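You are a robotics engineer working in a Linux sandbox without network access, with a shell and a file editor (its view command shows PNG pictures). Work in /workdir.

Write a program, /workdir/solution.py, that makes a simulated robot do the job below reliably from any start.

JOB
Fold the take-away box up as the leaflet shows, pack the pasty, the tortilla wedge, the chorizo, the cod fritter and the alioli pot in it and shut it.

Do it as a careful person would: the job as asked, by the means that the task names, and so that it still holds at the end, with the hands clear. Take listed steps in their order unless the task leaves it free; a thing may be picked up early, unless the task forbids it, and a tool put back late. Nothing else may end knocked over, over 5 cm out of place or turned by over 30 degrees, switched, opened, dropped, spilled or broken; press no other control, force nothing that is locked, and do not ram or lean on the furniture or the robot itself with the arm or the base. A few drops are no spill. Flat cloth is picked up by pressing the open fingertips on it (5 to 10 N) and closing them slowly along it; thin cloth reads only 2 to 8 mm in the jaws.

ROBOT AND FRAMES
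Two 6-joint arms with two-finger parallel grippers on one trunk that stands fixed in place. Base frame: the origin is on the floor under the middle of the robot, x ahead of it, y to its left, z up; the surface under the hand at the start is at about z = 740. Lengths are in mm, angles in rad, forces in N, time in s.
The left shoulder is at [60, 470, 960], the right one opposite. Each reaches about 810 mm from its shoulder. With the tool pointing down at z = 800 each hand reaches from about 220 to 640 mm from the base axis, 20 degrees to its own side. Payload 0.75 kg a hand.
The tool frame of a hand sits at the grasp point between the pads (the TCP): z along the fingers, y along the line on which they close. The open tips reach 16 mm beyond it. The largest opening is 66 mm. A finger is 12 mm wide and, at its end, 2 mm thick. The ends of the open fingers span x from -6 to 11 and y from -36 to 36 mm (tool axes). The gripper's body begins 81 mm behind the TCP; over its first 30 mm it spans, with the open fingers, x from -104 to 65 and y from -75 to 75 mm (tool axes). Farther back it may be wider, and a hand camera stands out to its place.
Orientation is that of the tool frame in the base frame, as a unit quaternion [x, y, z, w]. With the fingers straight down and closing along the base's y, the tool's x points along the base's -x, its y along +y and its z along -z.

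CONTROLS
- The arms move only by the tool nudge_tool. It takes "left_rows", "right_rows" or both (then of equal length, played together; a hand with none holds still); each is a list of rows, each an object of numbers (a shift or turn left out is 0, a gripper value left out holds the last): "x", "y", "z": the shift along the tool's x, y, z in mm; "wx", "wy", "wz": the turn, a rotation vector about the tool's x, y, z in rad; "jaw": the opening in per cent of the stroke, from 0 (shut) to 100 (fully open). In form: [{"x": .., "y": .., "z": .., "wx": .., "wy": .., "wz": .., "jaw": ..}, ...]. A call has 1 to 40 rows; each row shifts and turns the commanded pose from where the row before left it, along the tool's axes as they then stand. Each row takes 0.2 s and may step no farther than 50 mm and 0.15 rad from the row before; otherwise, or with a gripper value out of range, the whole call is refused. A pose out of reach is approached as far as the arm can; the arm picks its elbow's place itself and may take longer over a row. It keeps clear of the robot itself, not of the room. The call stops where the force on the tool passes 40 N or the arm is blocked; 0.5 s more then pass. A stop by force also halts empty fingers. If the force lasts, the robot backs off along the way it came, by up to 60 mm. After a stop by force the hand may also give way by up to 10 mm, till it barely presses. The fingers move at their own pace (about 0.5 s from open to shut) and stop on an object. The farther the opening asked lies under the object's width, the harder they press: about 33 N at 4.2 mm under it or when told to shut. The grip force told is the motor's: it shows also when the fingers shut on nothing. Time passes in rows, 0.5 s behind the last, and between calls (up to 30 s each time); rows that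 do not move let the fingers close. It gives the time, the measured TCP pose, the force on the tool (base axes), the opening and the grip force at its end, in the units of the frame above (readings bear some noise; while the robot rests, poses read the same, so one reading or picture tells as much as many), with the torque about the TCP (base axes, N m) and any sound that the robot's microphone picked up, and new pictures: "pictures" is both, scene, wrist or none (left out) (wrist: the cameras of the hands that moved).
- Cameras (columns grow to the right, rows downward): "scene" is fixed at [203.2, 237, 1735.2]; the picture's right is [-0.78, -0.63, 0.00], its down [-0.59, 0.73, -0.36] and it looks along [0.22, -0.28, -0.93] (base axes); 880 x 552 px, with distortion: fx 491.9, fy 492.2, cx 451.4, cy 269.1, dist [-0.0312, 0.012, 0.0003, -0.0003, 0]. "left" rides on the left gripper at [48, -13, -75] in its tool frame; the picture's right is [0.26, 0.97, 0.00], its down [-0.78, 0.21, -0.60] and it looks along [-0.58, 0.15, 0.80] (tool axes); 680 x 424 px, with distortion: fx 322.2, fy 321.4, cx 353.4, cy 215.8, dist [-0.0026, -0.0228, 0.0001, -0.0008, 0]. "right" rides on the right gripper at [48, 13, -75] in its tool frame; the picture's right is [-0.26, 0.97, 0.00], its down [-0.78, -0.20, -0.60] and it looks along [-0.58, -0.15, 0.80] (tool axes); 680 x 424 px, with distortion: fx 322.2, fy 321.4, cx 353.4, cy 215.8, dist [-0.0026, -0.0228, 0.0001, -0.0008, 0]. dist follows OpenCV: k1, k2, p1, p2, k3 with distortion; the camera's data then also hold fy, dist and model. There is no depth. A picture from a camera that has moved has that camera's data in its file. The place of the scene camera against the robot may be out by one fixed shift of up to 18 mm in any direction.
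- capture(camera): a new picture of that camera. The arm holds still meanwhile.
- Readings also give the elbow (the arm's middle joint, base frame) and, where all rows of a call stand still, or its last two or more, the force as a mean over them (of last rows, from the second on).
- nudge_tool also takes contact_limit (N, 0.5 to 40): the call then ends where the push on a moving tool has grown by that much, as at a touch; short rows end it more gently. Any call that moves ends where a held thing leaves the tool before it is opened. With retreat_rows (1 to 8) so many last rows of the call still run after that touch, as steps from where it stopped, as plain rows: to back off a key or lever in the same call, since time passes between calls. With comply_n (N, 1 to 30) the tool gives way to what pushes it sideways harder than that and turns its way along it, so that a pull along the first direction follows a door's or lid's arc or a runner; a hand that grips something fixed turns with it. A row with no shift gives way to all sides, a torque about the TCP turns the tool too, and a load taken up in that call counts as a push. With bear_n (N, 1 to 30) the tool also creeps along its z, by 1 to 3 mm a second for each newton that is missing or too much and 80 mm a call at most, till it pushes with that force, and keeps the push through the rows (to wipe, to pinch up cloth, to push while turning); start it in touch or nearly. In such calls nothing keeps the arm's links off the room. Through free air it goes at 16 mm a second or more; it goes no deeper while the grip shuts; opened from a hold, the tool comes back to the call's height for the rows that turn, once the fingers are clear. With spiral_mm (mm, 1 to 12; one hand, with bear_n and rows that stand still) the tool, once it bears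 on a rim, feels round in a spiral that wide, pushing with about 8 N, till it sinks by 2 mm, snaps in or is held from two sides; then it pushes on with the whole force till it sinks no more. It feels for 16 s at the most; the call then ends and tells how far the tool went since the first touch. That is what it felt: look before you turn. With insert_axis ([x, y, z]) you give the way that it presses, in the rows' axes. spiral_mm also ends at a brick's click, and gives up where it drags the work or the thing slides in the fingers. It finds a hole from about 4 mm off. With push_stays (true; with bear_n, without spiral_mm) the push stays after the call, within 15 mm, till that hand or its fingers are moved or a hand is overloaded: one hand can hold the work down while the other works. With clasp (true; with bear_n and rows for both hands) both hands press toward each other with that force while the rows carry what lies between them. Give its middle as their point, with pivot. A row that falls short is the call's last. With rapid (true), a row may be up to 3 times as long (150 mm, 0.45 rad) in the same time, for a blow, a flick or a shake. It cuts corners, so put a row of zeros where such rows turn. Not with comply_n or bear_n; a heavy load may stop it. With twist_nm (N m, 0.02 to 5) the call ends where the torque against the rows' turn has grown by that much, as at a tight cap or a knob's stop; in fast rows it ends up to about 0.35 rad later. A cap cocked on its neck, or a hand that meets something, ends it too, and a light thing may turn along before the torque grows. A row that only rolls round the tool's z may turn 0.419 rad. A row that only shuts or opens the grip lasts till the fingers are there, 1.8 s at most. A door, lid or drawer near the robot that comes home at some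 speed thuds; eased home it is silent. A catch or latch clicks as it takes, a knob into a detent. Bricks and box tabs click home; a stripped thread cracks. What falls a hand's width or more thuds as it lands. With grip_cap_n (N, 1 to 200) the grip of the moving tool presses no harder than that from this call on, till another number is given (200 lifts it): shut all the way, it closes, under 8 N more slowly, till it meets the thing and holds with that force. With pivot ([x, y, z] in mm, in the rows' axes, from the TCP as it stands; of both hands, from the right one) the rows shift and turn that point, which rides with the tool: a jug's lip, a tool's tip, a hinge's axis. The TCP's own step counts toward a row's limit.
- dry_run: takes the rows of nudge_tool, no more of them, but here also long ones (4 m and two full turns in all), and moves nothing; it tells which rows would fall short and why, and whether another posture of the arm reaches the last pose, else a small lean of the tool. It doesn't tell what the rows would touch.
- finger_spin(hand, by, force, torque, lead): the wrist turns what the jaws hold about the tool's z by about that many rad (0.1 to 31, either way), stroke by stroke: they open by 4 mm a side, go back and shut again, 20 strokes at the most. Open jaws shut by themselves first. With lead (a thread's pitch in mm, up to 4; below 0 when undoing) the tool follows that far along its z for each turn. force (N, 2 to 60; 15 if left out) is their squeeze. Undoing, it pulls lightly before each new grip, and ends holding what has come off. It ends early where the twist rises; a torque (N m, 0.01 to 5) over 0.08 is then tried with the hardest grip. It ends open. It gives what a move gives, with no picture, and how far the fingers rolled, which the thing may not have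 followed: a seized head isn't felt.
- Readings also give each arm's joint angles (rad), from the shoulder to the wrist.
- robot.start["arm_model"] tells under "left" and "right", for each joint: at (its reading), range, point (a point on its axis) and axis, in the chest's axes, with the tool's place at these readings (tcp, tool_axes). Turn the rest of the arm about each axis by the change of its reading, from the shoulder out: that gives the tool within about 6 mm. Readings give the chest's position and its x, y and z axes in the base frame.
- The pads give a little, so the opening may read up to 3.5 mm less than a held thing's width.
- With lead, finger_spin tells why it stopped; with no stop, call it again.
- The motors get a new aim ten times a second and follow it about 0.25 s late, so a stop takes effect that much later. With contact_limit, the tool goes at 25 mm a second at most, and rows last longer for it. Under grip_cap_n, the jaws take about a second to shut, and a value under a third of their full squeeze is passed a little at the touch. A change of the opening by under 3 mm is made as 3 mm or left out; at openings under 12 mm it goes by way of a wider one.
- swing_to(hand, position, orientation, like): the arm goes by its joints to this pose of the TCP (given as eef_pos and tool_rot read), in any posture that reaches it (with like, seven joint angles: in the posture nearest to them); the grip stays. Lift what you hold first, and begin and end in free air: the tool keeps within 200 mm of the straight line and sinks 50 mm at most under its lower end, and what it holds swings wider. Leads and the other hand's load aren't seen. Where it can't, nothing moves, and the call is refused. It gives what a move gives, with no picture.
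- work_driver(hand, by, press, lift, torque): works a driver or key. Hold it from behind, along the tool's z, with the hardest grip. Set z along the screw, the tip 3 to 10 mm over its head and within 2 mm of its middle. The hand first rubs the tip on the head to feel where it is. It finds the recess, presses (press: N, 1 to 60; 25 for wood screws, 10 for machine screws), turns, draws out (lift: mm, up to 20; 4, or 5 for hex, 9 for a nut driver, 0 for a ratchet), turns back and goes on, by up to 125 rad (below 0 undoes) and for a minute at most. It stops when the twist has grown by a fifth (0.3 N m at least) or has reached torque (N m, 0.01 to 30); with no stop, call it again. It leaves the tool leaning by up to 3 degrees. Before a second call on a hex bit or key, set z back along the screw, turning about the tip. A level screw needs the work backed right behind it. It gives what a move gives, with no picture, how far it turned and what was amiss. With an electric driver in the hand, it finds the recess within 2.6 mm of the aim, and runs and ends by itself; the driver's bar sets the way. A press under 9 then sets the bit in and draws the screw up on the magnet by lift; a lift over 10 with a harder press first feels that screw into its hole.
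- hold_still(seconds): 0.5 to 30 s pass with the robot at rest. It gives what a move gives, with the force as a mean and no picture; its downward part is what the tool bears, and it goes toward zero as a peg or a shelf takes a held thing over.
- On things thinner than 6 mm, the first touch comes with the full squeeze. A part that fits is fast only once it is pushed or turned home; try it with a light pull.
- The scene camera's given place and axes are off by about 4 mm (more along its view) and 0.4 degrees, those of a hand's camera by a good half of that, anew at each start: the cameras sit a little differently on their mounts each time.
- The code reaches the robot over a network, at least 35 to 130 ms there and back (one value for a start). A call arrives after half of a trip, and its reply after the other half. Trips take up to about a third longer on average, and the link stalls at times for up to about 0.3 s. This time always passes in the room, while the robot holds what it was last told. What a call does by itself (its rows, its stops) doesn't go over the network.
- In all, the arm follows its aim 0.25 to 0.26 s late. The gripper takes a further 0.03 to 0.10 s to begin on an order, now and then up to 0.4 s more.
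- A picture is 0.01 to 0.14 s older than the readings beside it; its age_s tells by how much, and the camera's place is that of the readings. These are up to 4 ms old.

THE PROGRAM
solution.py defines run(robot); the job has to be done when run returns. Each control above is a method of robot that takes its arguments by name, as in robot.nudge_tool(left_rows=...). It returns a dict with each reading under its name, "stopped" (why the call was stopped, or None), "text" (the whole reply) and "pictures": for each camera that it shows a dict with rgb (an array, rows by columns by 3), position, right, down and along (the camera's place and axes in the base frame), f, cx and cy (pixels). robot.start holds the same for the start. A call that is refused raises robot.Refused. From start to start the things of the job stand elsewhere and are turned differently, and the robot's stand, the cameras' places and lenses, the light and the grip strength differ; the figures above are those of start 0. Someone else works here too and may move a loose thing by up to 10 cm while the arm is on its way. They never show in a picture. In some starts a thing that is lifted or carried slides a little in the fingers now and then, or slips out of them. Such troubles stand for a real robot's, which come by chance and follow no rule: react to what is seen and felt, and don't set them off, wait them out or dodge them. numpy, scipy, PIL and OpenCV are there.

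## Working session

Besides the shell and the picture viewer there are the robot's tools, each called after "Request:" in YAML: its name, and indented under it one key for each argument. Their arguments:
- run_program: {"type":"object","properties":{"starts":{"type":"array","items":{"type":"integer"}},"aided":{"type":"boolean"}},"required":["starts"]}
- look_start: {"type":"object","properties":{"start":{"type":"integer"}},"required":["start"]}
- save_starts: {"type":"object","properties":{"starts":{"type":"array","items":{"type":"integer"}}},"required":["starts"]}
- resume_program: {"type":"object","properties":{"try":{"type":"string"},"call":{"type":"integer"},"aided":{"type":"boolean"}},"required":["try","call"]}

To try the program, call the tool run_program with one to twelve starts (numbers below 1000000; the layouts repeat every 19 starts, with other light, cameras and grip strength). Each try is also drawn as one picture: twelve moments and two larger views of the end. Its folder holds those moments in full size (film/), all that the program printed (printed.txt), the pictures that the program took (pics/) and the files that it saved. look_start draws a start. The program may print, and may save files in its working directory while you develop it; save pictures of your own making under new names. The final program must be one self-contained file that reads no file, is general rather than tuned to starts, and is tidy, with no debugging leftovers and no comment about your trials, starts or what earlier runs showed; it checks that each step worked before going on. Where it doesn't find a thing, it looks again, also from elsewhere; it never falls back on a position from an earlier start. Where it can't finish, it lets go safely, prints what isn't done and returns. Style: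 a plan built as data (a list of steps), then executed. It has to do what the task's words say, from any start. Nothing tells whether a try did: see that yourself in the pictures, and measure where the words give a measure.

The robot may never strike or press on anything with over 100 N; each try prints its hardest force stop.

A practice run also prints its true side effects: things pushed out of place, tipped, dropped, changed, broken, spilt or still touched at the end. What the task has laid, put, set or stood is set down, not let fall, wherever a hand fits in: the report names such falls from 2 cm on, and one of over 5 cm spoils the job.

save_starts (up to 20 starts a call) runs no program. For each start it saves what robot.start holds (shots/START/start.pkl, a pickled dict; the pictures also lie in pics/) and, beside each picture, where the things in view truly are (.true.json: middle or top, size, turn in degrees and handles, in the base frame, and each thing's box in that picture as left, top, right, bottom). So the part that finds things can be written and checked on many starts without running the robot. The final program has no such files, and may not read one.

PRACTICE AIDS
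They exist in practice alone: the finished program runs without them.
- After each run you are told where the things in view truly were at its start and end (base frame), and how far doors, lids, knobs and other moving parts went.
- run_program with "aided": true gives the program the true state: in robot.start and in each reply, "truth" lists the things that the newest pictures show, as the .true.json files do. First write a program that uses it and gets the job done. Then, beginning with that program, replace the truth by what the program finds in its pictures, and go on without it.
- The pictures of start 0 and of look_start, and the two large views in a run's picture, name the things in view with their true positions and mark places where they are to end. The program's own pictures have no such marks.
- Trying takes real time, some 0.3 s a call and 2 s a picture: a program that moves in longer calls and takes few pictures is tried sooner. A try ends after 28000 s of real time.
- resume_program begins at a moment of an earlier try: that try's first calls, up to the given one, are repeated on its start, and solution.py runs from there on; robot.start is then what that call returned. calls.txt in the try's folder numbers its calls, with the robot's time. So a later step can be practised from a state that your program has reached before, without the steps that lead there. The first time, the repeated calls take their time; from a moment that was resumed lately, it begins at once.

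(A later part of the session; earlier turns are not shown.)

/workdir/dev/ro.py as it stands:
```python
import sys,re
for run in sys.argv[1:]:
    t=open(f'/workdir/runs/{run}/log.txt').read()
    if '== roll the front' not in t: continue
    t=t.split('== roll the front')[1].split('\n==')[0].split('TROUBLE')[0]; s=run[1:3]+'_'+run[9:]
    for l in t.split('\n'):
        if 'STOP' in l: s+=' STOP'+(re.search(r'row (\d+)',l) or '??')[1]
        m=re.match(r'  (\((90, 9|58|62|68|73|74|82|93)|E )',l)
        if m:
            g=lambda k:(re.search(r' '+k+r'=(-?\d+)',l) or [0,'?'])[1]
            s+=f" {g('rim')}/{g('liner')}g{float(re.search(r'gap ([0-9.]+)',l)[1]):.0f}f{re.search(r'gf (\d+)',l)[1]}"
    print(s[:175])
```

View /tmp/a.png

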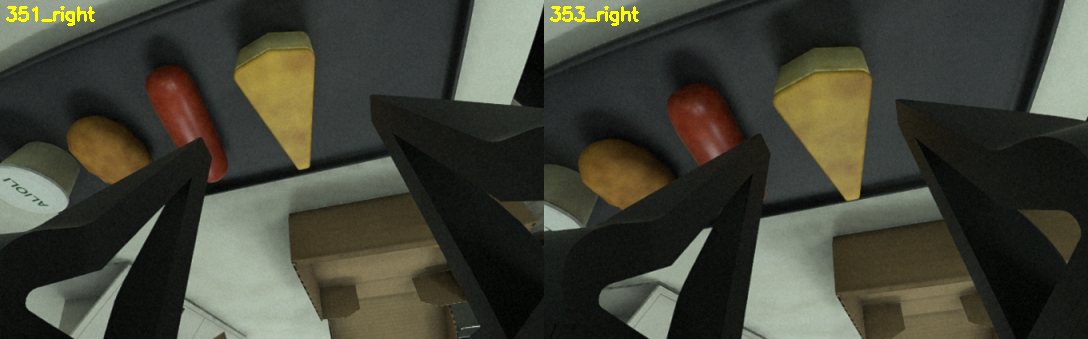

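```bash
cd /workdir; ls; grep -n "PUSH" -r dev/*.py
```

```text
b.sh
build.sh
dev
ed.py
final.py
lg.sh
mont.py
pics
rect.py
runs
shots
sol_085.py
sol_final_a.py
solution.py
start0
view
dev/fold.py:276:PUSH = 16, 16, 14
dev/fold.py:315:        follow(swung, [(55.5, 47, 10, 5, 10), (58, 34 + up, 2, 12, 8), (62, 25 + up, -4, PUSH[0], 7), (68, 18 + up, -7, PUSH[1], 6)])
dev/fold.py:319:    follow(swung, [(68, 18 + up, -7, PUSH[1], 6), (73, 12, -7, PUSH[2], 6), (74, 4, -7, 12, 6), (82, 4, -7, 2, 4), (93, 4, -7, 0, 3)])
```

```bash
cd /workdir; cat dev/fold.py; cat b.sh
```

```text
# ---------------------------------------------------------------- folding the base

def steps(*marks, by=5.0):
    """Values that run from each mark to the next in even steps, without the first."""
    return np.concatenate([np.linspace(a, b, int(abs(b - a) / by) + 2)[1:] for a, b in zip(marks, marks[1:])])


def sweep(make, keys, per):
    """Poses made from values that run evenly from each key to the next."""
    poses = []
    for a, b in zip(keys, keys[1:]):
        count = int(np.abs(np.subtract(b, a) / per).max()) + 1
        poses += [make(*values) for values in np.linspace(a, b, count + 1)[1:]]
    return poses


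class Crease:
    """The plane across a crease, for one hand: out runs toward the free edge of the unfolded panel."""

    def __init__(self, box, panel, inner, shift=(0, 0, 0)):
        parent, point, out, _ = PANELS[panel]
        self.origin = box.place(point + shift, parent)
        R = box.frame(parent)[1]
        self.out, self.up, self.inner = R @ out, R[:, 2], inner

    def way(self, angle):
        return np.cos(rad(angle)) * self.out + np.sin(rad(angle)) * self.up

    def on(self, angle, r, lift=0.0):
        """A point of the panel, r from the crease and lift above its middle plane."""
        return self.origin + r * self.way(angle) + lift * self.way(angle + 90)

    def tool(self, angle):
        """Jaws across the crease, the fingers pointing at it along the panel as folded by this angle."""
        return axes(-self.way(angle), self.inner * self.way(angle + 90))


class Grip(NamedTuple):
    """A hold on the faces of a panel: where the fingertips lie on the flat blank, and where they point."""
    panel: str
    spot: tuple
    bearing: float
    inner: int

    def pose(self, box, back=0.0, gap=None, push=np.zeros(3)):
        p, R = box.frame(self.panel)
        tool = R @ axes(rz(rad(self.bearing)) @ EX, self.inner * EZ)
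        return Pose(p + R @ vec(*self.spot, CARD / 2) - back * tool[:, 2], tool, gap=gap, push=push)


FLAP = Grip("flap", (0, -355), 90, 1)
LINER = Grip("liner", (0, 182), -90, -1)


def has_card(arm):
    return 0.8 < arm.gap < 8


def check_grip(arm, panel):
    if not has_card(arm):
        raise Trouble(f"the {arm.side} hand has no hold on the {panel}")


def riding(arm, box, panel="floor"):
    """A function that gives the hand's pose for another shape or place of the box, as it now sits on this panel."""
    (p, R), (P, Q) = box.frame(panel), arm.pose(arm.aim)

    def pose(other, push=np.zeros(3)):
        shift, swing = other.frame(panel)
        return Pose(shift + swing @ R.T @ (P - p), swing @ R.T @ Q, np.zeros(3), push=push)

    return pose


def lies_at(box, goal, shift=12, swing=4):
    return np.linalg.norm(box.p - goal.p) < shift and abs(wrap(rad(box.yaw - goal.yaw))) < rad(swing)


def slide(bench):
    """Presses both left fingertips on the floor of the blank and takes it to where both hands can work on it."""
    arm = bench.left

    def pose(b, press=0):
        return Pose(b.place((0, -50, CARD)), hand(b.yaw), gap=OPEN, push=-press * EZ)

    for _ in range(4):
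        box = bench.look()
        goal = box.lying(max(385, bench.edge + 112), np.clip(box.p[1], 345, 365), 0)
        if lies_at(box, goal, 22, 16):
            return
        beyond = box.lying(*(goal.p + 0.15 * (goal.p - box.p) + 5 * unit(goal.p - box.p))[:2], -0.3 * box.yaw)
        bench.press(arm, pose(box), 12)
        bench.line(arm, [pose(beyond, 12)], step=10)
        bench.lift_off(arm)
        bench.box = goal.lying(*goal.p[:2], box.yaw)
    raise Trouble("the blank has not come along")


def lift_lid(bench, x=-20):
    """The left hand holds the blank down while one right finger bears on the end of the flap and raises it."""
    left, right, box = bench.left, bench.right, bench.box
    spot = box.place((x, -40 if "near side" in box.folds else -125, CARD))
    bench.press(left, Pose(spot, box.R @ hand(180, 33, -90), vec(-0.6, 0, 16), OPEN), 22)
    crease, length = Crease(box.folded({"back": 0}), "lid", 1, (x, 0, 0)), 233

    def tip(angle, back=-2, lift=-1.0, down=0, push=0, tool=None):
        return Pose(crease.on(angle, length + back, lift), crease.tool(tool or 82 - angle / 2), fingertip(-1, OPEN), OPEN,
                    -down * EZ - push * crease.way(angle))

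    def hook(a):
        return tip(a, np.interp(a, (0, 40), (-6, -26)), tool=np.interp(a, (20, 60), (55, 42)))

    bench.travel(right, tip(0, 10, 80), box)
    for push in (19, 22):
        bench.line(right, [tip(0, 8, 8)], step=15)
        bench.line(right, [tip(0, 6.5), tip(0, 6.5, down=14)], step=3)
        bench.line(right, [tip(0, down=d, push=p) for d, p in ((11, 0), (11, 7), (11, 8), (16, 13), (17, push), (17, push))], step=12); say('against', right)
        bench.line(right, [tip(0, down=d, push=push) for d in (12, 8, 4, 0)]
                   + [tip(a, push=push) for a in np.r_[steps(0, 3, by=1), steps(3, 29, by=2.5)]], step=12); say('raised', right)
        borne = right.shortfall() < 0.55 * push
        if borne or scan_fold(bench.views(right, "both"), box, "lid").folds.get("lid", 0) > 18:
            break
        bench.line(right, [tip(29, 14), tip(0, 14, 60)])
    else:
        raise Trouble("the finger slips off the flap")
    bench.line(right, [tip(a, push=push) for a in steps(29, 9, by=4)] + [tip(9), tip(9, 14), tip(0, 14, 4, tool=55)]); say('back', right)
    bench.line(right, [tip(0, -6, 4, tool=55)] + [hook(a) for a in steps(0, 58, by=4)]); say('top', right)
    bench.line(right, [hook(a) for a in steps(58, 20, by=6)], step=30)
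    box = box.folded({"back": 0, "lid": 27, "flap": 8})
    bench.line(right, [FLAP.pose(box, gap=g) for g in (OPEN, 0, 0, 0)], grip_cap_n=200); say('held', right)
    bench.lift_off(left)
    if has_card(right):
        bench.box = box


def hold_flap(bench):
    """Sees to it that the right hand has the flap, by which it steadies, rolls and moves the box."""
    right, box = bench.right, bench.box
    if not has_card(right):
        slope = box.folds.get("lid", 0) + box.folds.get("back", 0)
        if slope < 11:
            slide(bench)
            lift_lid(bench)
        else:
            steep = box.folded({"flap": max(40 - slope, 8)})
            level = box.folded({"lid": box.folds["lid"] + max(27 - slope, 0), "flap": 8})
            bench.approach(right, FLAP.pose(steep, back=50, gap=OPEN))
            bench.line(right, [FLAP.pose(steep)] + [FLAP.pose(level, gap=g) for g in (OPEN, 0, 0, 0)], step=15, grip_cap_n=200)
            bench.box = level
        check_grip(right, "flap")
        bench.look()
    p, R = right.pose(right.aim)
    _, y, z = R[:, 2] @ bench.box.frame("lid")[1]
    bench.box, bench.way_down = bench.box.folded({"flap": np.degrees(np.arctan2(-z, y))}), [Pose(p, R, np.zeros(3))]
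    return riding(right, bench.box, "flap")


def bring(bench, x, y):
    """Drags the box there by its flap. Gives the box, and the right hand's pose as a function of the box."""
    for _ in range(3):
        flap, goal = hold_flap(bench), bench.box.lying(max(x, bench.edge + 103), y, 0)
        if lies_at(bench.box, goal):
            return bench.box, flap
        bench.way_down = []
        bench.line(bench.right, [flap(goal)], step=15)
        bench.box = goal
        bench.look()
    raise Trouble("the box doesn't follow the hand")


def rolled(box, edge, angle):
    """The box rolled about a lengthwise edge that stays on the table."""
    return box.tipped(vec(edge, 0, 0), EY * np.sign(edge), angle)


def fold_side(bench, grip, place, edge, roll=27, deep=-10):
    """The right hand rolls the box to bring the side off the table; the left takes it and folds it well past upright.

    The fresh crease is stiff and needs a deep grip; a shallow one then leaves the hand room to fold it all the way.
    """
    left, right = bench.left, bench.right
    box, flap = bring(bench, *place)

    def at(angle, tilt=0, **options):
        return grip.pose(rolled(box, edge, tilt).folded({grip.panel: angle}), **options)

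    first = max(32, box.folds.get(grip.panel, 0))
    bench.line(right, [flap(rolled(box, edge, a)) for a in steps(0, roll)]); say('rolled', right)
    bench.travel(left, at(first, roll - 2, back=75, gap=OPEN), rolled(box, edge, roll))
    bench.line(left, [at(first, roll - 2, back=deep)], step=15); say('around')
    bench.line(left, [at(first, roll - 2, back=deep, gap=0)] * 4, grip_cap_n=200); say('shut')
    check_grip(left, grip.panel)
    path = np.linspace((first, roll - 2), (max(first, 67), 0), 10)[1:]
    bench.together({left: [at(*values, back=deep) for values in path],
                    right: [flap(rolled(box, edge, tilt)) for _, tilt in path]}, step=30); say('laid')
    bench.line(left, [at(a, back=deep, push=-3 * EZ) for a in steps(path[-1, 0], 120, 75, by=6)], step=30); say('creased')
    bench.line(left, [at(70, back=deep, gap=20)] * 2 + [at(70)] * 2 + [at(70, gap=0)] * 3, step=30); say('regrip')
    check_grip(left, grip.panel)
    bench.line(left, [at(a, push=-3 * EZ) for a in steps(70, 141)], step=30); say('over')
    bench.call("hold_still", seconds=3)
    bench.line(left, [at(a) for a in steps(141, 84, by=7)], step=30)
    bench.line(left, [at(84, gap=30)] * 2 + [at(82, back=80)]); say('free')
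    bench.box = box.folded({grip.panel: 79})


def fold_ear(bench, ear, x, y):
    """Takes the ear from above and turns it in, well past square; x and y are the signs of its corner."""
    arm = bench.left
    box, _ = bring(bench, 395, 330)

    def merit(grip):
        poses = [grip.pose(box, back=50)] + [grip.pose(box.folded({ear: a})) for a in steps(0, 155, by=8)]
        return min(bench.ease(arm, poses), 1)

    grip = max((Grip(ear, (126 * x, 128 * y), 90 + 90 * x + slant * x * y, inner)
                for slant in (0, 12, 24) for inner in (-y, y)), key=merit); note(grip, merit(grip))

    def at(angle, **options):
        return grip.pose(box.folded({grip.panel: angle}), **options)

    first = box.folds.get(grip.panel, 0)
    bench.travel(arm, at(first, back=50, gap=40), box)
    bench.line(arm, [at(first)], step=15)
    bench.line(arm, [at(first, gap=0)] * 3 + [at(a) for a in steps(first, 155, by=6)], step=30); say('over')
    check_grip(arm, grip.panel)
    bench.call("hold_still", seconds=3)
    bench.line(arm, [at(a) for a in steps(155, 100, by=6)] + [at(92, gap=26), at(85), at(85, back=50)], step=30); say('free')
    bench.box = box.folded({grip.panel: 84})


def front(wall, rim, liner):
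    return {"front": wall, "rim": rim, "liner": liner}


def crease_front(bench, roll=25):
    """Takes the liner, creases the rim along the top of the front wall, and raises that wall part of the way."""
    left, right = bench.left, bench.right
    box, flap = bring(bench, 400, 300)

    def at(wall, rim, liner, along=0, down=0, tilt=0, under=0, **options):
        shape = rolled(box, -96.5, tilt).folded(front(wall, rim, liner))
        pose = LINER.pose(shape, push=-along * shape.frame("front")[1][:, 1] - down * EZ, **options)
        return pose._replace(point=pose.point - under * shape.R[:, 2])

    if box.folds.get("rim", 0) > 45:
        laid = (*(box.folds.get(panel, 0) for panel in ("front", "rim", "liner")), 0, 0)
        bench.travel(left, at(*laid, back=60, gap=40), box)
        bench.line(left, [at(*laid)] + [at(*laid, gap=0)] * 4, step=15, grip_cap_n=200)
        check_grip(left, "liner")
    else:
        bench.line(right, [flap(rolled(box, -96.5, a)) for a in steps(0, roll)]); say('rolled', right)
        first, taut, laid = (11, 13, 11, 0, 0, roll - 2), (15, 14, 12, 10, 0, roll - 2), (24, 32, 13, 14, 0, 0)
        bench.travel(left, at(*first, under=14, back=75, gap=OPEN), rolled(box, -96.5, roll))
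        bench.line(left, [at(*first, under=14), at(*first, under=4)], step=15); say('around')
        bench.line(left, [at(*first, gap=0)] * 4, grip_cap_n=200); say('shut')
        check_grip(left, "liner")
        bench.line(left, sweep(at, [first, taut], 6))
        path = np.linspace(taut, laid, 9)[1:]
        bench.together({left: [at(*values) for values in path],
                        right: [flap(rolled(box, -96.5, values[-1])) for values in path]}, step=30); say('laid')
    bench.line(right, [flap(box.folded({"lid": a})) for a in steps(box.folds["lid"], 52)], step=30)
    bench.box = box = box.folded({"lid": 52})
    bench.way_down = [flap(box)]
    keys = [laid[:5], (38, 74, 14, 12, 0), (14, 118, 14, 8, 3), (30, 108, 10, 13, 0), (55, 92, 6, 15, 0), (82, 66, 5, 14, 0),
            (36, 70, 5, 0, 0)]
    for a, b in zip(keys, keys[1:]):
        bench.line(left, sweep(at, [a, b], 5), step=30); say(str(b))
        if b[0] > 80 or b[1] > 110:
            bench.call("hold_still", seconds=3)
    bench.line(left, [at(32, 70, 5, gap=30)] * 2 + [at(32, 70, 5, back=60)], step=30); say('free')
    bench.box = box.folded(front(30, 70, 4))


PUSH = 16, 16, 14


def roll_over(bench):
    """The outer finger stands the front wall up and backs it, while the inner one rolls the liner down inside."""
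    arm = bench.left
    box, _ = bring(bench, 400, 300)

    def outer(wall, height):
        return box.folded({"front": wall}).place((0, 101.5 + height, 0), "front")

    def tool(lean):
        return box.R @ axes(rx(-rad(lean)) @ -EZ, EY)

    def behind(wall, push=0):
        return Pose(outer(wall, 49) + np.interp(wall, (30, 90), (9, 10)) * tool(4)[:, 2], tool(4), fingertip(1, OPEN), OPEN,
                    -push * (box.R[:, 1] + 0.25 * EZ))

    def astride(wall, depth, lean, gap, down, inward):
        return Pose(outer(wall, 48 - depth), tool(lean), fingertip(1, gap), gap, -inward * box.R[:, 1] - down * EZ)

    def swung(y, z, lean, down, inward, gap=None):
        width = (103 - y) * np.cos(rad(lean)) + max(-lean - 5.5, 0) * 0.017 * (49.5 - z)
        return Pose(box.place((0, y, z)), tool(lean), fingertip(-1, width), width if gap is None else gap,
                    -inward * box.R[:, 1] - down * EZ)

    def follow(make, keys):
        for a, b in zip(keys, keys[1:]):
            poses = sweep(make, [a, b], (3, 3, 6, 5, 4, 4)) if make is astride else [make(*v) for v in np.linspace(a, b, 5)[1:]]
            bench.line(arm, poses, loose=True); say(str(b))

    start = box.folds["front"]
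    ready = behind(start)._replace(point=behind(start).point + 8 * box.R[:, 1])
    bench.travel(arm, ready.raised(70), box)
    bench.line(arm, [ready] + [behind(w, 7 * min((w - start) / 30, 1)) for w in steps(start, 80)], step=12); say('A')
    follow(astride, [(80, 8, 4, OPEN, 2, 7), (80, 8, 52, OPEN, 2, 7), (80, 8, 52, 42, 2, 6), (77, 8, 10, 42, 7, 2),
                     (90, 8, 10, 42, 7, 12), (90, 8, 40, 50, 2, 12)])
    for up in (0, 3, 5):
        follow(astride, [(90, 8, 40, 50, 2, 12), (90, 9, 10, 48, 5, 10)])
        follow(swung, [(55.5, 47, 10, 5, 10), (58, 34 + up, 2, 12, 8), (62, 25 + up, -4, PUSH[0], 7), (68, 18 + up, -7, PUSH[1], 6)])
        if arm.gap < 40:  # else the fingertip has slipped off the liner too soon, and that is wedged in the jaws
            break
        follow(astride, [(90, 30, 0, 50, 0, 8), (90, 25, 0, OPEN, 0, 10), (90, 8, 10, OPEN, 2, 12), (90, 8, 40, OPEN, 2, 12)])
    follow(swung, [(68, 18 + up, -7, PUSH[1], 6), (73, 12, -7, PUSH[2], 6), (74, 4, -7, 12, 6), (82, 4, -7, 2, 4), (93, 4, -7, 0, 3)])
    for down, inward in ((0, 3), (-4, -3), (0, -7), (-6, 0)):
        bench.line(arm, [swung(93, 4, -7, down, inward, gap=0)] * 6, loose=True); say('E')
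        if closed := arm.gap < 12:
            break
    bench.line(arm, [Pose(box.place((0, 98.5, z)), tool(0), gap=30 if closed else OPEN) for z in (11, 11, 11, 11, 90)], loose=True); say('out')
    bench.box = box.folded({**front(90, 80, 100), "near side": 89, "far side": 89} if closed else front(55, 80, 45))


def latch(bench):
    """Pinches wall and liner together and draws them down till the tabs have clicked into the floor."""
    arm, box = bench.left, bench.box

    def at(z, gap, down=0):
        return Pose(box.place((0, 98.3, z)), box.R @ axes(rx(rad(3)) @ -EZ, EY), gap=gap, push=-down * EZ)

    bench.travel(arm, at(90, 30), box)
    bench.line(arm, [at(12, 30)], step=12)
    for force in (15, 19, 13, 25, 16):
        if bench.clicks >= 2:
            break
        for cap in (6, force):
            bench.line(arm, [at(12, 0)] * 7, grip_cap_n=cap, loose=True); say(f'cap{cap}')
        bench.call("hold_still", seconds=3)
        bench.line(arm, [at(12, 0, 12)] * 5, loose=True); say('down')
        bench.line(arm, [at(12, 30)] * 4, grip_cap_n=200, loose=True); say('open')
    bench.line(arm, [at(90, 30)])
    if bench.clicks < 2:
        raise Trouble("the tabs have not clicked")
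    bench.box = box.folded({**front(90, 83, 97), "near front ear": 90, "far front ear": 90})
#!/bin/bash
# ./b.sh [RUN STEP] ; UNTIL=step
cd /workdir/dev; cat arm.py ctl.py box.py see.py bench.py fold.py lid.py pack.py close.py plan.py dbg.py > ../solution.py
echo "RESUME=('$1','$2'); UNTIL='$UNTIL'" >> ../solution.py
if [ -n "$1" ]; then python3 -c "
import pickle; m=pickle.load(open('/workdir/runs/$1/marks.pkl','rb')); k=[n for n in m if '$2' in n][0]; print(k,'call',pickle.loads(m[k])['n'])"; fi
```

```bash
cd /workdir; tail -2 solution.py; UNTIL=click ./b.sh 094_start107 "roll the front"; cat dev/plan.py dev/dbg.py
```

```text
        open('log.txt','w').write(''.join(LOG)); pickle.dump(spy.log,open('log.pkl','wb')); pickle.dump(marks,open('marks.pkl','wb')); pickle.dump(G.get('looks'),open('looks.pkl','wb'))
RESUME=('094_start107','roll the front'); UNTIL='click'
roll the front wall over the ears call 175


# ---------------------------------------------------------------- the plan

class Step(NamedTuple):
    """What to do, with what, and between which angles the creases then have to be seen."""
    name: str
    do: Callable
    given: tuple = ()
    folds: dict = {}


def ear_step(where, end):
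    panel, x, y = f"{where} {end} ear", 1 if where == "far" else -1, 1 if end == "front" else -1
    return Step(f"fold in the {panel}", fold_ear, (panel, x, y), {panel: (70, 110)})


def wing_steps(wing, sign):
    return [Step(f"fold the {wing}", fold_wing, (wing, sign), {wing: (58, 110)}),
            Step(f"press the crease of the {wing}", nip_wing, (wing, sign), {wing: (84, 110)})]


PLAN = [
    Step("find the blank", find_blank),
    Step("gauge the left arm", gauge, ("left", (130, -230), 12)),
    Step("gauge the right arm", gauge, ("right", (-170, -370), 10)),
    Step("find the food", find_tray),
    Step("take hold of the flap", hold_flap),
    Step("fold up the near side", fold_side, (Grip("near side", (-123, 0), 15, 1), (425, 320), 144.5), {"near side": (74, 100)}),
    Step("fold up the far side", fold_side, (Grip("far side", (124, 40), 205, 1), (350, 335), -96.5), {"far side": (74, 100)}),
    ear_step("far", "back"), ear_step("far", "front"), ear_step("near", "front"), ear_step("near", "back"),
    Step("crease the front wall", crease_front, (), {"front": (15, 60), "rim": (50, 100)}),
    Step("roll the front wall over the ears", roll_over, (), {"front": (82, 100), "near side": (74, 100), "far side": (74, 100)}),
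    Step("click the tabs into their slots", latch, (), {"front": (85, 95)}),
    Step("fold up the back wall", raise_back, (), {"back": (10, 45), "lid": (10, 45)}),
    Step("turn the box toward the food", turn_round),
    *wing_steps("near wing", -1), *wing_steps("far wing", 1),
    Step("fold the flap", fold_flap, (), {"flap": (65, 95)}),
    Step("draw the box near", draw_near),
    *(Step(f"pack the {name}", pack, (name,)) for name in FOODS),
    Step("shut the box", shut, (), {"back": (82, 97), "lid": (84, 100), "flap": (70, 110)}),
]


def let_go(bench, arm):
    """Opens the hand and draws it back as far as it will go."""
    here = Pose(*arm.pose(), np.zeros(3), min(arm.gap + 25, OPEN))
    for back, up in ((0, 0), (0, 0), (20, 0), (45, 15), (60, 40)):
        with suppress(Trouble):
            bench.line(arm, [here.drawn_back(back).raised(up)] * 2, step=12, loose=True, grip_cap_n=200)


def back_off(bench, keep_flap):
    """Frees the hands after a mishap; the right one first sets down what it holds."""
    let_go(bench, bench.left)
    if bench.way_down and bench.right.gap > 0.8:
        with suppress(Trouble):
            bench.line(bench.right, bench.way_down, step=12, loose=True)
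    if not (keep_flap and has_card(bench.right)):
        bench.way_down = []
        let_go(bench, bench.right)


def attempt(bench, step):
    """Does a step and checks it, and tries again after a mishap. Gives the last trouble, or None."""
    trouble = None
    for _ in range(4):
        try:
            if trouble:
                back_off(bench, keep_flap=True)
                if bench.box:
                    bench.look(*step.folds)
            step.do(bench, *step.given)
            folds = bench.look(*step.folds).folds if step.folds else {}
            for panel, (least, most) in step.folds.items():
                if not least <= folds[panel] <= most:
                    raise Trouble(f"the {panel} stands at {folds[panel]:.0f} degrees")
            return None
        except (Trouble, ValueError) as error:  # a ValueError comes of a picture with nothing to measure
            trouble = str(error); note('TROUBLE', trouble)
            print(f"Trying to {step.name}: {trouble}.")
    return trouble


def run(robot):
    bench = Bench(robot)
    for number, step in enumerate(PLAN):
        trouble = attempt(bench, step)
        if trouble:
            back_off(bench, keep_flap=False)
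            print(f"Gave up, as {trouble}. Not done: {', '.join(left.name for left in PLAN[number:])}.")
            return
    print("The box is folded, packed and shut.")

import pickle, os, time, traceback
np.set_printoptions(precision=1,suppress=True,linewidth=200)
LONG={'right side':'near side','left side':'far side','right front ear':'near front ear','left front ear':'far front ear','right back ear':'near back ear','left back ear':'far back ear','front wall':'front','wall top':'rim','inner wall':'liner','back wall':'back','lid':'lid','right lid wing':'near wing','left lid wing':'far wing','lid flap':'flap'}
def short(n): return n if ' ' not in n else ''.join(w[0] for w in n.split())
G={}; LOG=[]
def note(*a,end='\n'): LOG.append(' '.join(map(str,a))+end)
class Spy:
    """Logs each call; keeps the latest truth."""
    def __init__(s,robot):
        s.r=robot; s.start=robot.start; s.Refused=robot.Refused; s.log=[]; s.ang={}; s.n=0; s.box=None; s.things={}; s.see(robot.start)
    def see(s,r):
        s.fresh={}
        for t in r.get('truth',[]):
            s.things[t['name']]=t
            if t['name']=='take-away box': s.box=t
            if 'now' in t and t['name'][14:] in LONG: s.ang[LONG[t['name'][14:]]]=s.fresh[LONG[t['name'][14:]]]=t['now']
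        if r.get('heard'): note('   HEARD',r['heard'])
        if r.get('stopped'): note('   STOP #%d'%s.n,r['stopped'][:110])
    def __getattr__(s,name):
        def f(**k):
            r=getattr(s.r,name)(**k); s.n+=1; s.see(r); s.t=r.get('t',0); s.log.append((name,k,{a:b for a,b in r.items() if a!='pictures'})); return r
        return f
    def state(s): return (f"#{s.n} box {[int(x) for x in s.box['centre']]} y{s.box['yaw']-180:.0f} t{s.box['tilt']:.0f} " if s.box else f'#{s.n} ')+' '.join(f"{short(k)}={v:.0f}" for k,v in s.fresh.items() if abs(v)>1.9)
def say(tag,arm=None):
    spy,b=G['spy'],G['bench']; arm=arm or b.left
    note(' ',tag,spy.state(),'| gap',arm.gap,'F',np.round(b.reply[arm.side+"_wrist_force"]).astype(int),'gf %.0f'%b.reply[arm.side+'_gripper_force'],'err',np.round(arm.pose()[0]-arm.pose(arm.aim)[0]).astype(int))
def report(bench,box,borne,belied,views):
    spy=G['spy']; t=spy.box; G.setdefault('looks',[]).append((spy.n,bench.box.p,bench.box.R,bench.box.folds,box.p,box.R,box.folds,[v.place for v in views],dict(spy.fresh),t))
    note(f'  look #{spy.n} {borne}/{belied}',box.p[:2],'%.1f'%box.yaw,('d %s %.1f'%(box.p[:2]-t['centre'][:2],np.degrees(wrap(rad(box.yaw-t['yaw']+180))))) if t else '',' '.join(f'{short(k)}={v:.0f}'+(f'({spy.fresh[k]:.0f})' if k in spy.fresh else '') for k,v in box.folds.items()))
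def tell(name,spot):
    t=G['spy'].things.get(name); note('  food',name,spot.point[:2],'%.0f'%spot.bearing,('d %s %.0f z %.0f'%(spot.point[:2]-t['centre'][:2],(spot.bearing-t['yaw']+90)%180-90,t['centre'][2])) if t else '')
def snapshot(bench):
    return pickle.dumps(dict(n=G['spy'].n,arms={k:a.__dict__ for k,a in bench.arms.items()},box=bench.box and (bench.box.p,bench.box.R,bench.box.folds),rest=[tuple(p) for p in bench.way_down],foods={k:tuple(v) for k,v in bench.foods.items()},other={k:v for k,v in bench.__dict__.items() if k not in('robot','arms','left','right','reply','box','way_down','foods')}))
def restore(bench,blob):
    d=pickle.loads(blob); G['spy'].n=d['n']; bench.__dict__.update(d['other'])
    for k,a in d['arms'].items(): bench.arms[k].__dict__.update(a)
    bench.box=d['box'] and Box(*d['box']); bench.way_down=[Pose(*p) for p in d['rest']] if isinstance(d['rest'],list) else []; bench.foods={k:Spot(*v) for k,v in d['foods'].items()}
def run(robot):
    spy=G['spy']=Spy(robot); first=0; marks={}; t0=time.time(); done=[]
    if RESUME[0]:
        spy.start=pickle.load(open('/workdir/shots/0/start.pkl','rb')); bench=G['bench']=Bench(spy)
        marks=pickle.load(open(f'/workdir/runs/{RESUME[0]}/marks.pkl','rb')); first=[s.name for s in PLAN].index([n for n in marks if RESUME[1] in n][0]); restore(bench,marks[PLAN[first].name])
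        marks={k:v for k,v in marks.items() if pickle.loads(v)['n']<=spy.n}
    else: bench=G['bench']=Bench(spy)
    try:
        for step in PLAN[first:]:
            marks[step.name]=snapshot(bench); note(f'== {step.name} #{spy.n} t={getattr(spy,"t",0) if "t" in spy.__dict__ else 0:.0f} real={time.time()-t0:.0f}'); k=len(LOG)
            trouble=attempt(bench,step); again=sum('TROUBLE' in l for l in LOG[k:])
            if again: print(step.name,'|',*[l[8:70].strip()+';' for l in LOG[k:] if l.startswith('TROUBLE')])
            if trouble: back_off(bench,False); print('GAVE UP'); break
            if UNTIL and UNTIL in step.name: break
        else: print('ALL DONE')
    except SystemExit: pass
    except Exception: print(traceback.format_exc()[-700:])
    finally:
        print('real %.0f s'%(time.time()-t0))
        open('log.txt','w').write(''.join(LOG)); pickle.dump(spy.log,open('log.pkl','wb')); pickle.dump(marks,open('marks.pkl','wb')); pickle.dump(G.get('looks'),open('looks.pkl','wb'))
```

Request:
resume_program:
  try: "094_start107"
  call: 175
  aided: true

```text
start 107: the program ran to its end; ended at 596 s after 32 calls; force stops 0; side effects: tapas box flap is still touched; picture: runs/095_start107/film.png
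truly, at the start (base frame, mm): take-away box middle [494.0, 290.0, 741.0], turned 179.0 degrees; pasty middle [328.0, -255.0, 754.0], turned -86.0 degrees; take-away box inside top [494.0, 288.0, 743.0], turned 179.0 degrees; tortilla wedge middle [390.0, -255.0, 757.0], turned -90.0 degrees; chorizo middle [452.0, -255.0, 756.0], turned -96.0 degrees; cod fritter middle [510.0, -255.0, 758.0], turned -82.0 degrees; alioli pot middle [572.0, -255.0, 759.0], turned -90.0 degrees; take-away box right lid wing middle [379.0, 42.0, 741.0], turned to 0.0 degrees (shut 90.0, open 0.0); take-away box right back ear middle [371.0, 167.0, 741.0], turned to 0.0 degrees (shut 90.0, open 0.0); take-away box lid middle [490.0, 44.0, 741.0], turned to 0.0 degrees (shut 90.0, open 0.0); take-away box back wall middle [492.0, 164.0, 741.0], turned to -0.0 degrees (shut 90.0, open 0.0); black order tray middle [450.0, -255.0, 746.0], turned -90.0 degrees; take-away box right side middle [373.0, 292.0, 741.0], turned to 0.0 degrees (shut 90.0, open 0.0); take-away box lid flap middle [488.0, -72.0, 741.0], turned to 0.0 degrees (shut 90.0, open 0.0); take-away box left lid wing middle [601.0, 39.0, 741.0], turned to 0.0 degrees (shut 90.0, open 0.0); take-away box left back ear middle [612.0, 163.0, 741.0], turned to 0.0 degrees (shut 90.0, open 0.0)
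truly, at the end (base frame, mm): take-away box middle [400.0, 299.0, 741.0], turned 178.0 degrees; pasty middle [328.0, -255.0, 754.0], turned -86.0 degrees; take-away box inside top [400.0, 297.0, 743.0], turned 178.0 degrees; tortilla wedge middle [390.0, -255.0, 757.0], turned -90.0 degrees; chorizo middle [452.0, -255.0, 756.0], turned -96.0 degrees; cod fritter middle [510.0, -255.0, 758.0], turned -82.0 degrees; alioli pot middle [572.0, -255.0, 759.0], turned -90.0 degrees; take-away box lid flap middle [392.0, 25.0, 915.0], turned to 10.2 degrees (shut 90.0, open 0.0); take-away box lid middle [394.0, 92.0, 820.0], turned to 51.6 degrees (shut 90.0, open 0.0); take-away box left lid wing middle [504.0, 86.0, 823.0], turned to 0.0 degrees (shut 90.0, open 0.0); take-away box right lid wing middle [283.0, 93.0, 823.0], turned to 0.0 degrees (shut 90.0, open 0.0); take-away box back wall middle [396.0, 173.0, 742.0], turned to 1.6 degrees (shut 90.0, open 0.0); take-away box left back ear middle [467.0, 195.0, 766.0], turned to 82.6 degrees (shut 90.0, open 0.0); take-away box right back ear middle [327.0, 200.0, 766.0], turned to 84.6 degrees (shut 90.0, open 0.0); take-away box right side middle [303.0, 302.0, 766.0], turned to 88.7 degrees (shut 90.0, open 0.0); take-away box left side middle [497.0, 296.0, 766.0], turned to 88.7 degrees (shut 90.0, open 0.0)
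truly, parts that move: take-away box right lid wing turns from 90 (shut) to 0 (open) degrees: 0 at the start, 0 to 0 on the way, 0 at the end; take-away box right back ear turns from 90 (shut) to 0 (open) degrees: 0 at the start, -6.8 to 148.4 on the way, 84.6 at the end; take-away box lid turns from 90 (shut) to 0 (open) degrees: 0 at the start, 0 to 58.6 on the way, 51.6 at the end; take-away box back wall turns from 90 (shut) to 0 (open) degrees: -0 at the start, -0.6 to 3.7 on the way, 1.6 at the end; take-away box right side turns from 90 (shut) to 0 (open) degrees: 0 at the start, 0 to 139 on the way, 88.7 at the end; take-away box lid flap turns from 90 (shut) to 0 (open) degrees: 0 at the start, 0 to 10.2 on the way, 10.2 at the end; take-away box left lid wing turns from 90 (shut) to 0 (open) degrees: 0 at the start, 0 to 0 on the way, 0 at the end; take-away box left back ear turns from 90 (shut) to 0 (open) degrees: 0 at the start, -0.9 to 144.9 on the way, 82.6 at the end
real 161 s
```

```bash
cd /workdir; cut -c1-200 runs/095_start107/log.txt; python3 dev/ro.py 095_start107
```

```text
== roll the front wall over the ears #175 t=0 real=0
  A #177 box [400, 291, 741] y-1 t0 flap=7 rim=70 front=75 ffe=90 nfe=89 lid=57 fs=76 ns=77 | gap 66.0 F [-1  4 -3] gf 0 err [ 1  0 -1]
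  (80, 8, 52, 66.0, 2, 7) #178 box [398, 291, 742] y-1 t0 flap=7 rim=68 front=75 ffe=88 nfe=88 lid=57 fs=76 ns=77 | gap 66.0 F [-6  3  3] gf 1 err [-1 -1 -3]
  (80, 8, 52, 42, 2, 6) #179 box [398, 291, 741] y-1 t0 flap=7 rim=68 front=76 ffe=90 nfe=89 lid=57 fs=76 ns=77 | gap 42.6 F [-3  1  4] gf 1 err [ 0 -2 -3]
  (77, 8, 10, 42, 7, 2) #180 box [399, 291, 741] y-1 t0 flap=7 rim=95 liner=5 front=86 ffe=111 nfe=112 lid=57 fs=92 ns=92 | gap 42.7 F [-4  0  7] gf 1 err [ 0 -5  1]
  (90, 8, 10, 42, 7, 12) #181 box [399, 292, 742] y-1 t0 flap=7 rim=88 liner=3 front=91 ffe=109 nfe=111 lid=57 fs=90 ns=90 | gap 43.2 F [0 6 2] gf 2 err [ 1 -5  2]
  (90, 8, 40, 50, 2, 12) #182 box [399, 291, 742] y-1 t0 flap=7 rim=71 front=91 ffe=96 nfe=101 lid=57 fs=87 ns=85 | gap 50.6 F [-6  4  3] gf 2 err [-1 -5 -2]
  (90, 9, 10, 48, 5, 10) #183 box [399, 291, 741] y-1 t0 flap=7 liner=9 rim=87 front=91 ffe=96 nfe=102 lid=57 fs=89 ns=90 | gap 47.6 F [-1  4 -1] gf 0 err [ 0 -4 -1]
  (58, 34, 2, 12, 8) #184 box [399, 291, 741] y-1 t0 flap=7 liner=30 rim=88 front=91 ffe=96 nfe=98 fs=90 lid=57 ns=92 | gap 44.7 F [-4  6 12] gf 1 err [ 0 -4 -1]
  (62, 25, -4, 16, 7) #185 box [399, 291, 741] y-1 t0 liner=38 flap=7 front=91 rim=99 ffe=93 nfe=93 fs=90 lid=57 ns=91 | gap 39.8 F [-4  3  7] gf 2 err [-2 -2 -6]
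  (68, 18, -7, 16, 6) #186 box [399, 292, 741] y-1 t0 liner=48 flap=7 front=91 rim=98 ffe=92 nfe=92 lid=56 fs=90 ns=91 | gap 35.8 F [-5  3  5] gf 4 err [-4 -2 -7]
  (73, 12, -7, 14, 6) #187 box [399, 291, 741] y-1 t0 liner=54 flap=7 front=90 rim=98 ffe=91 nfe=91 lid=57 fs=90 ns=91 | gap 31.4 F [2 1 7] gf 3 err [-3 -3 -6]
   STOP #188 stopped in row 4 (left hand): the held thing left the tool; the commanded pose is now the measured one
  (74, 4, -7, 12, 6) #192 box [399, 292, 741] y-1 t0 liner=56 flap=8 front=90 rim=98 ffe=90 nfe=90 lid=52 fs=90 ns=91 | gap 30.0 F [ 0  3 21] gf 2 err [-2 -2  1]
  (82, 4, -7, 2, 4) #193 box [399, 292, 742] y-1 t0 liner=75 flap=8 front=90 rim=87 ffe=90 nfe=90 lid=53 fs=89 ns=89 | gap 24.3 F [-1  0 -1] gf 16 err [-2 -4  2]
   STOP #194 stopped in row 4 (left hand): the held thing left the tool; the commanded pose is now the measured one
  (93, 4, -7, 0, 3) #198 box [401, 291, 741] y-2 t0 front=90 liner=109 flap=7 rim=72 ffe=90 nfe=90 lid=56 fs=88 ns=88 | gap 9.1 F [-8  3  8] gf 26 err [ 1 -3  2]
  E #199 box [401, 291, 741] y-2 t0 front=90 liner=108 flap=7 rim=72 ffe=90 nfe=90 lid=56 fs=88 ns=88 | gap 9.1 F [-7  4  8] gf 27 err [ 1 -3  2]
   HEARD click, click
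  out #200 box [400, 295, 741] y-2 t0 flap=9 rim=81 liner=98 front=90 ffe=90 nfe=90 lid=53 fs=89 ns=89 | gap 30.1 F [ 0  1 -6] gf 0 err [1 1 1]
scan front 88 0;scan ns 88 0;scan fs 88 0;  look #202 366/0 [404.8 299.2] -1.2 d [4.8 3.2] 0.8 back=2(2) lid=52(52) flap=8(9) ns=89(89) fs=88(89) fbe=87(83) ffe=83 nfe=83 nbe=90(85) front=89 rim=80 li
== click the tabs into their slots #202 t=582 real=127
scan front 88 0;  look #207 343/0 [404.3 301.4] -1.3 d [4.3 2.4] 0.7 back=2(2) lid=52(52) flap=8(10) ns=89(89) fs=88(89) fbe=87(83) ffe=90 nfe=90 nbe=91(85) front=88 rim=83 liner=97
95_107 87/9g48f0 88/30g45f1 99/38g40f2 98/48g36f4 98/54g31f3 STOP4 98/56g30f2 87/75g24f16 STOP4 72/109g9f26 72/108g9f27
```

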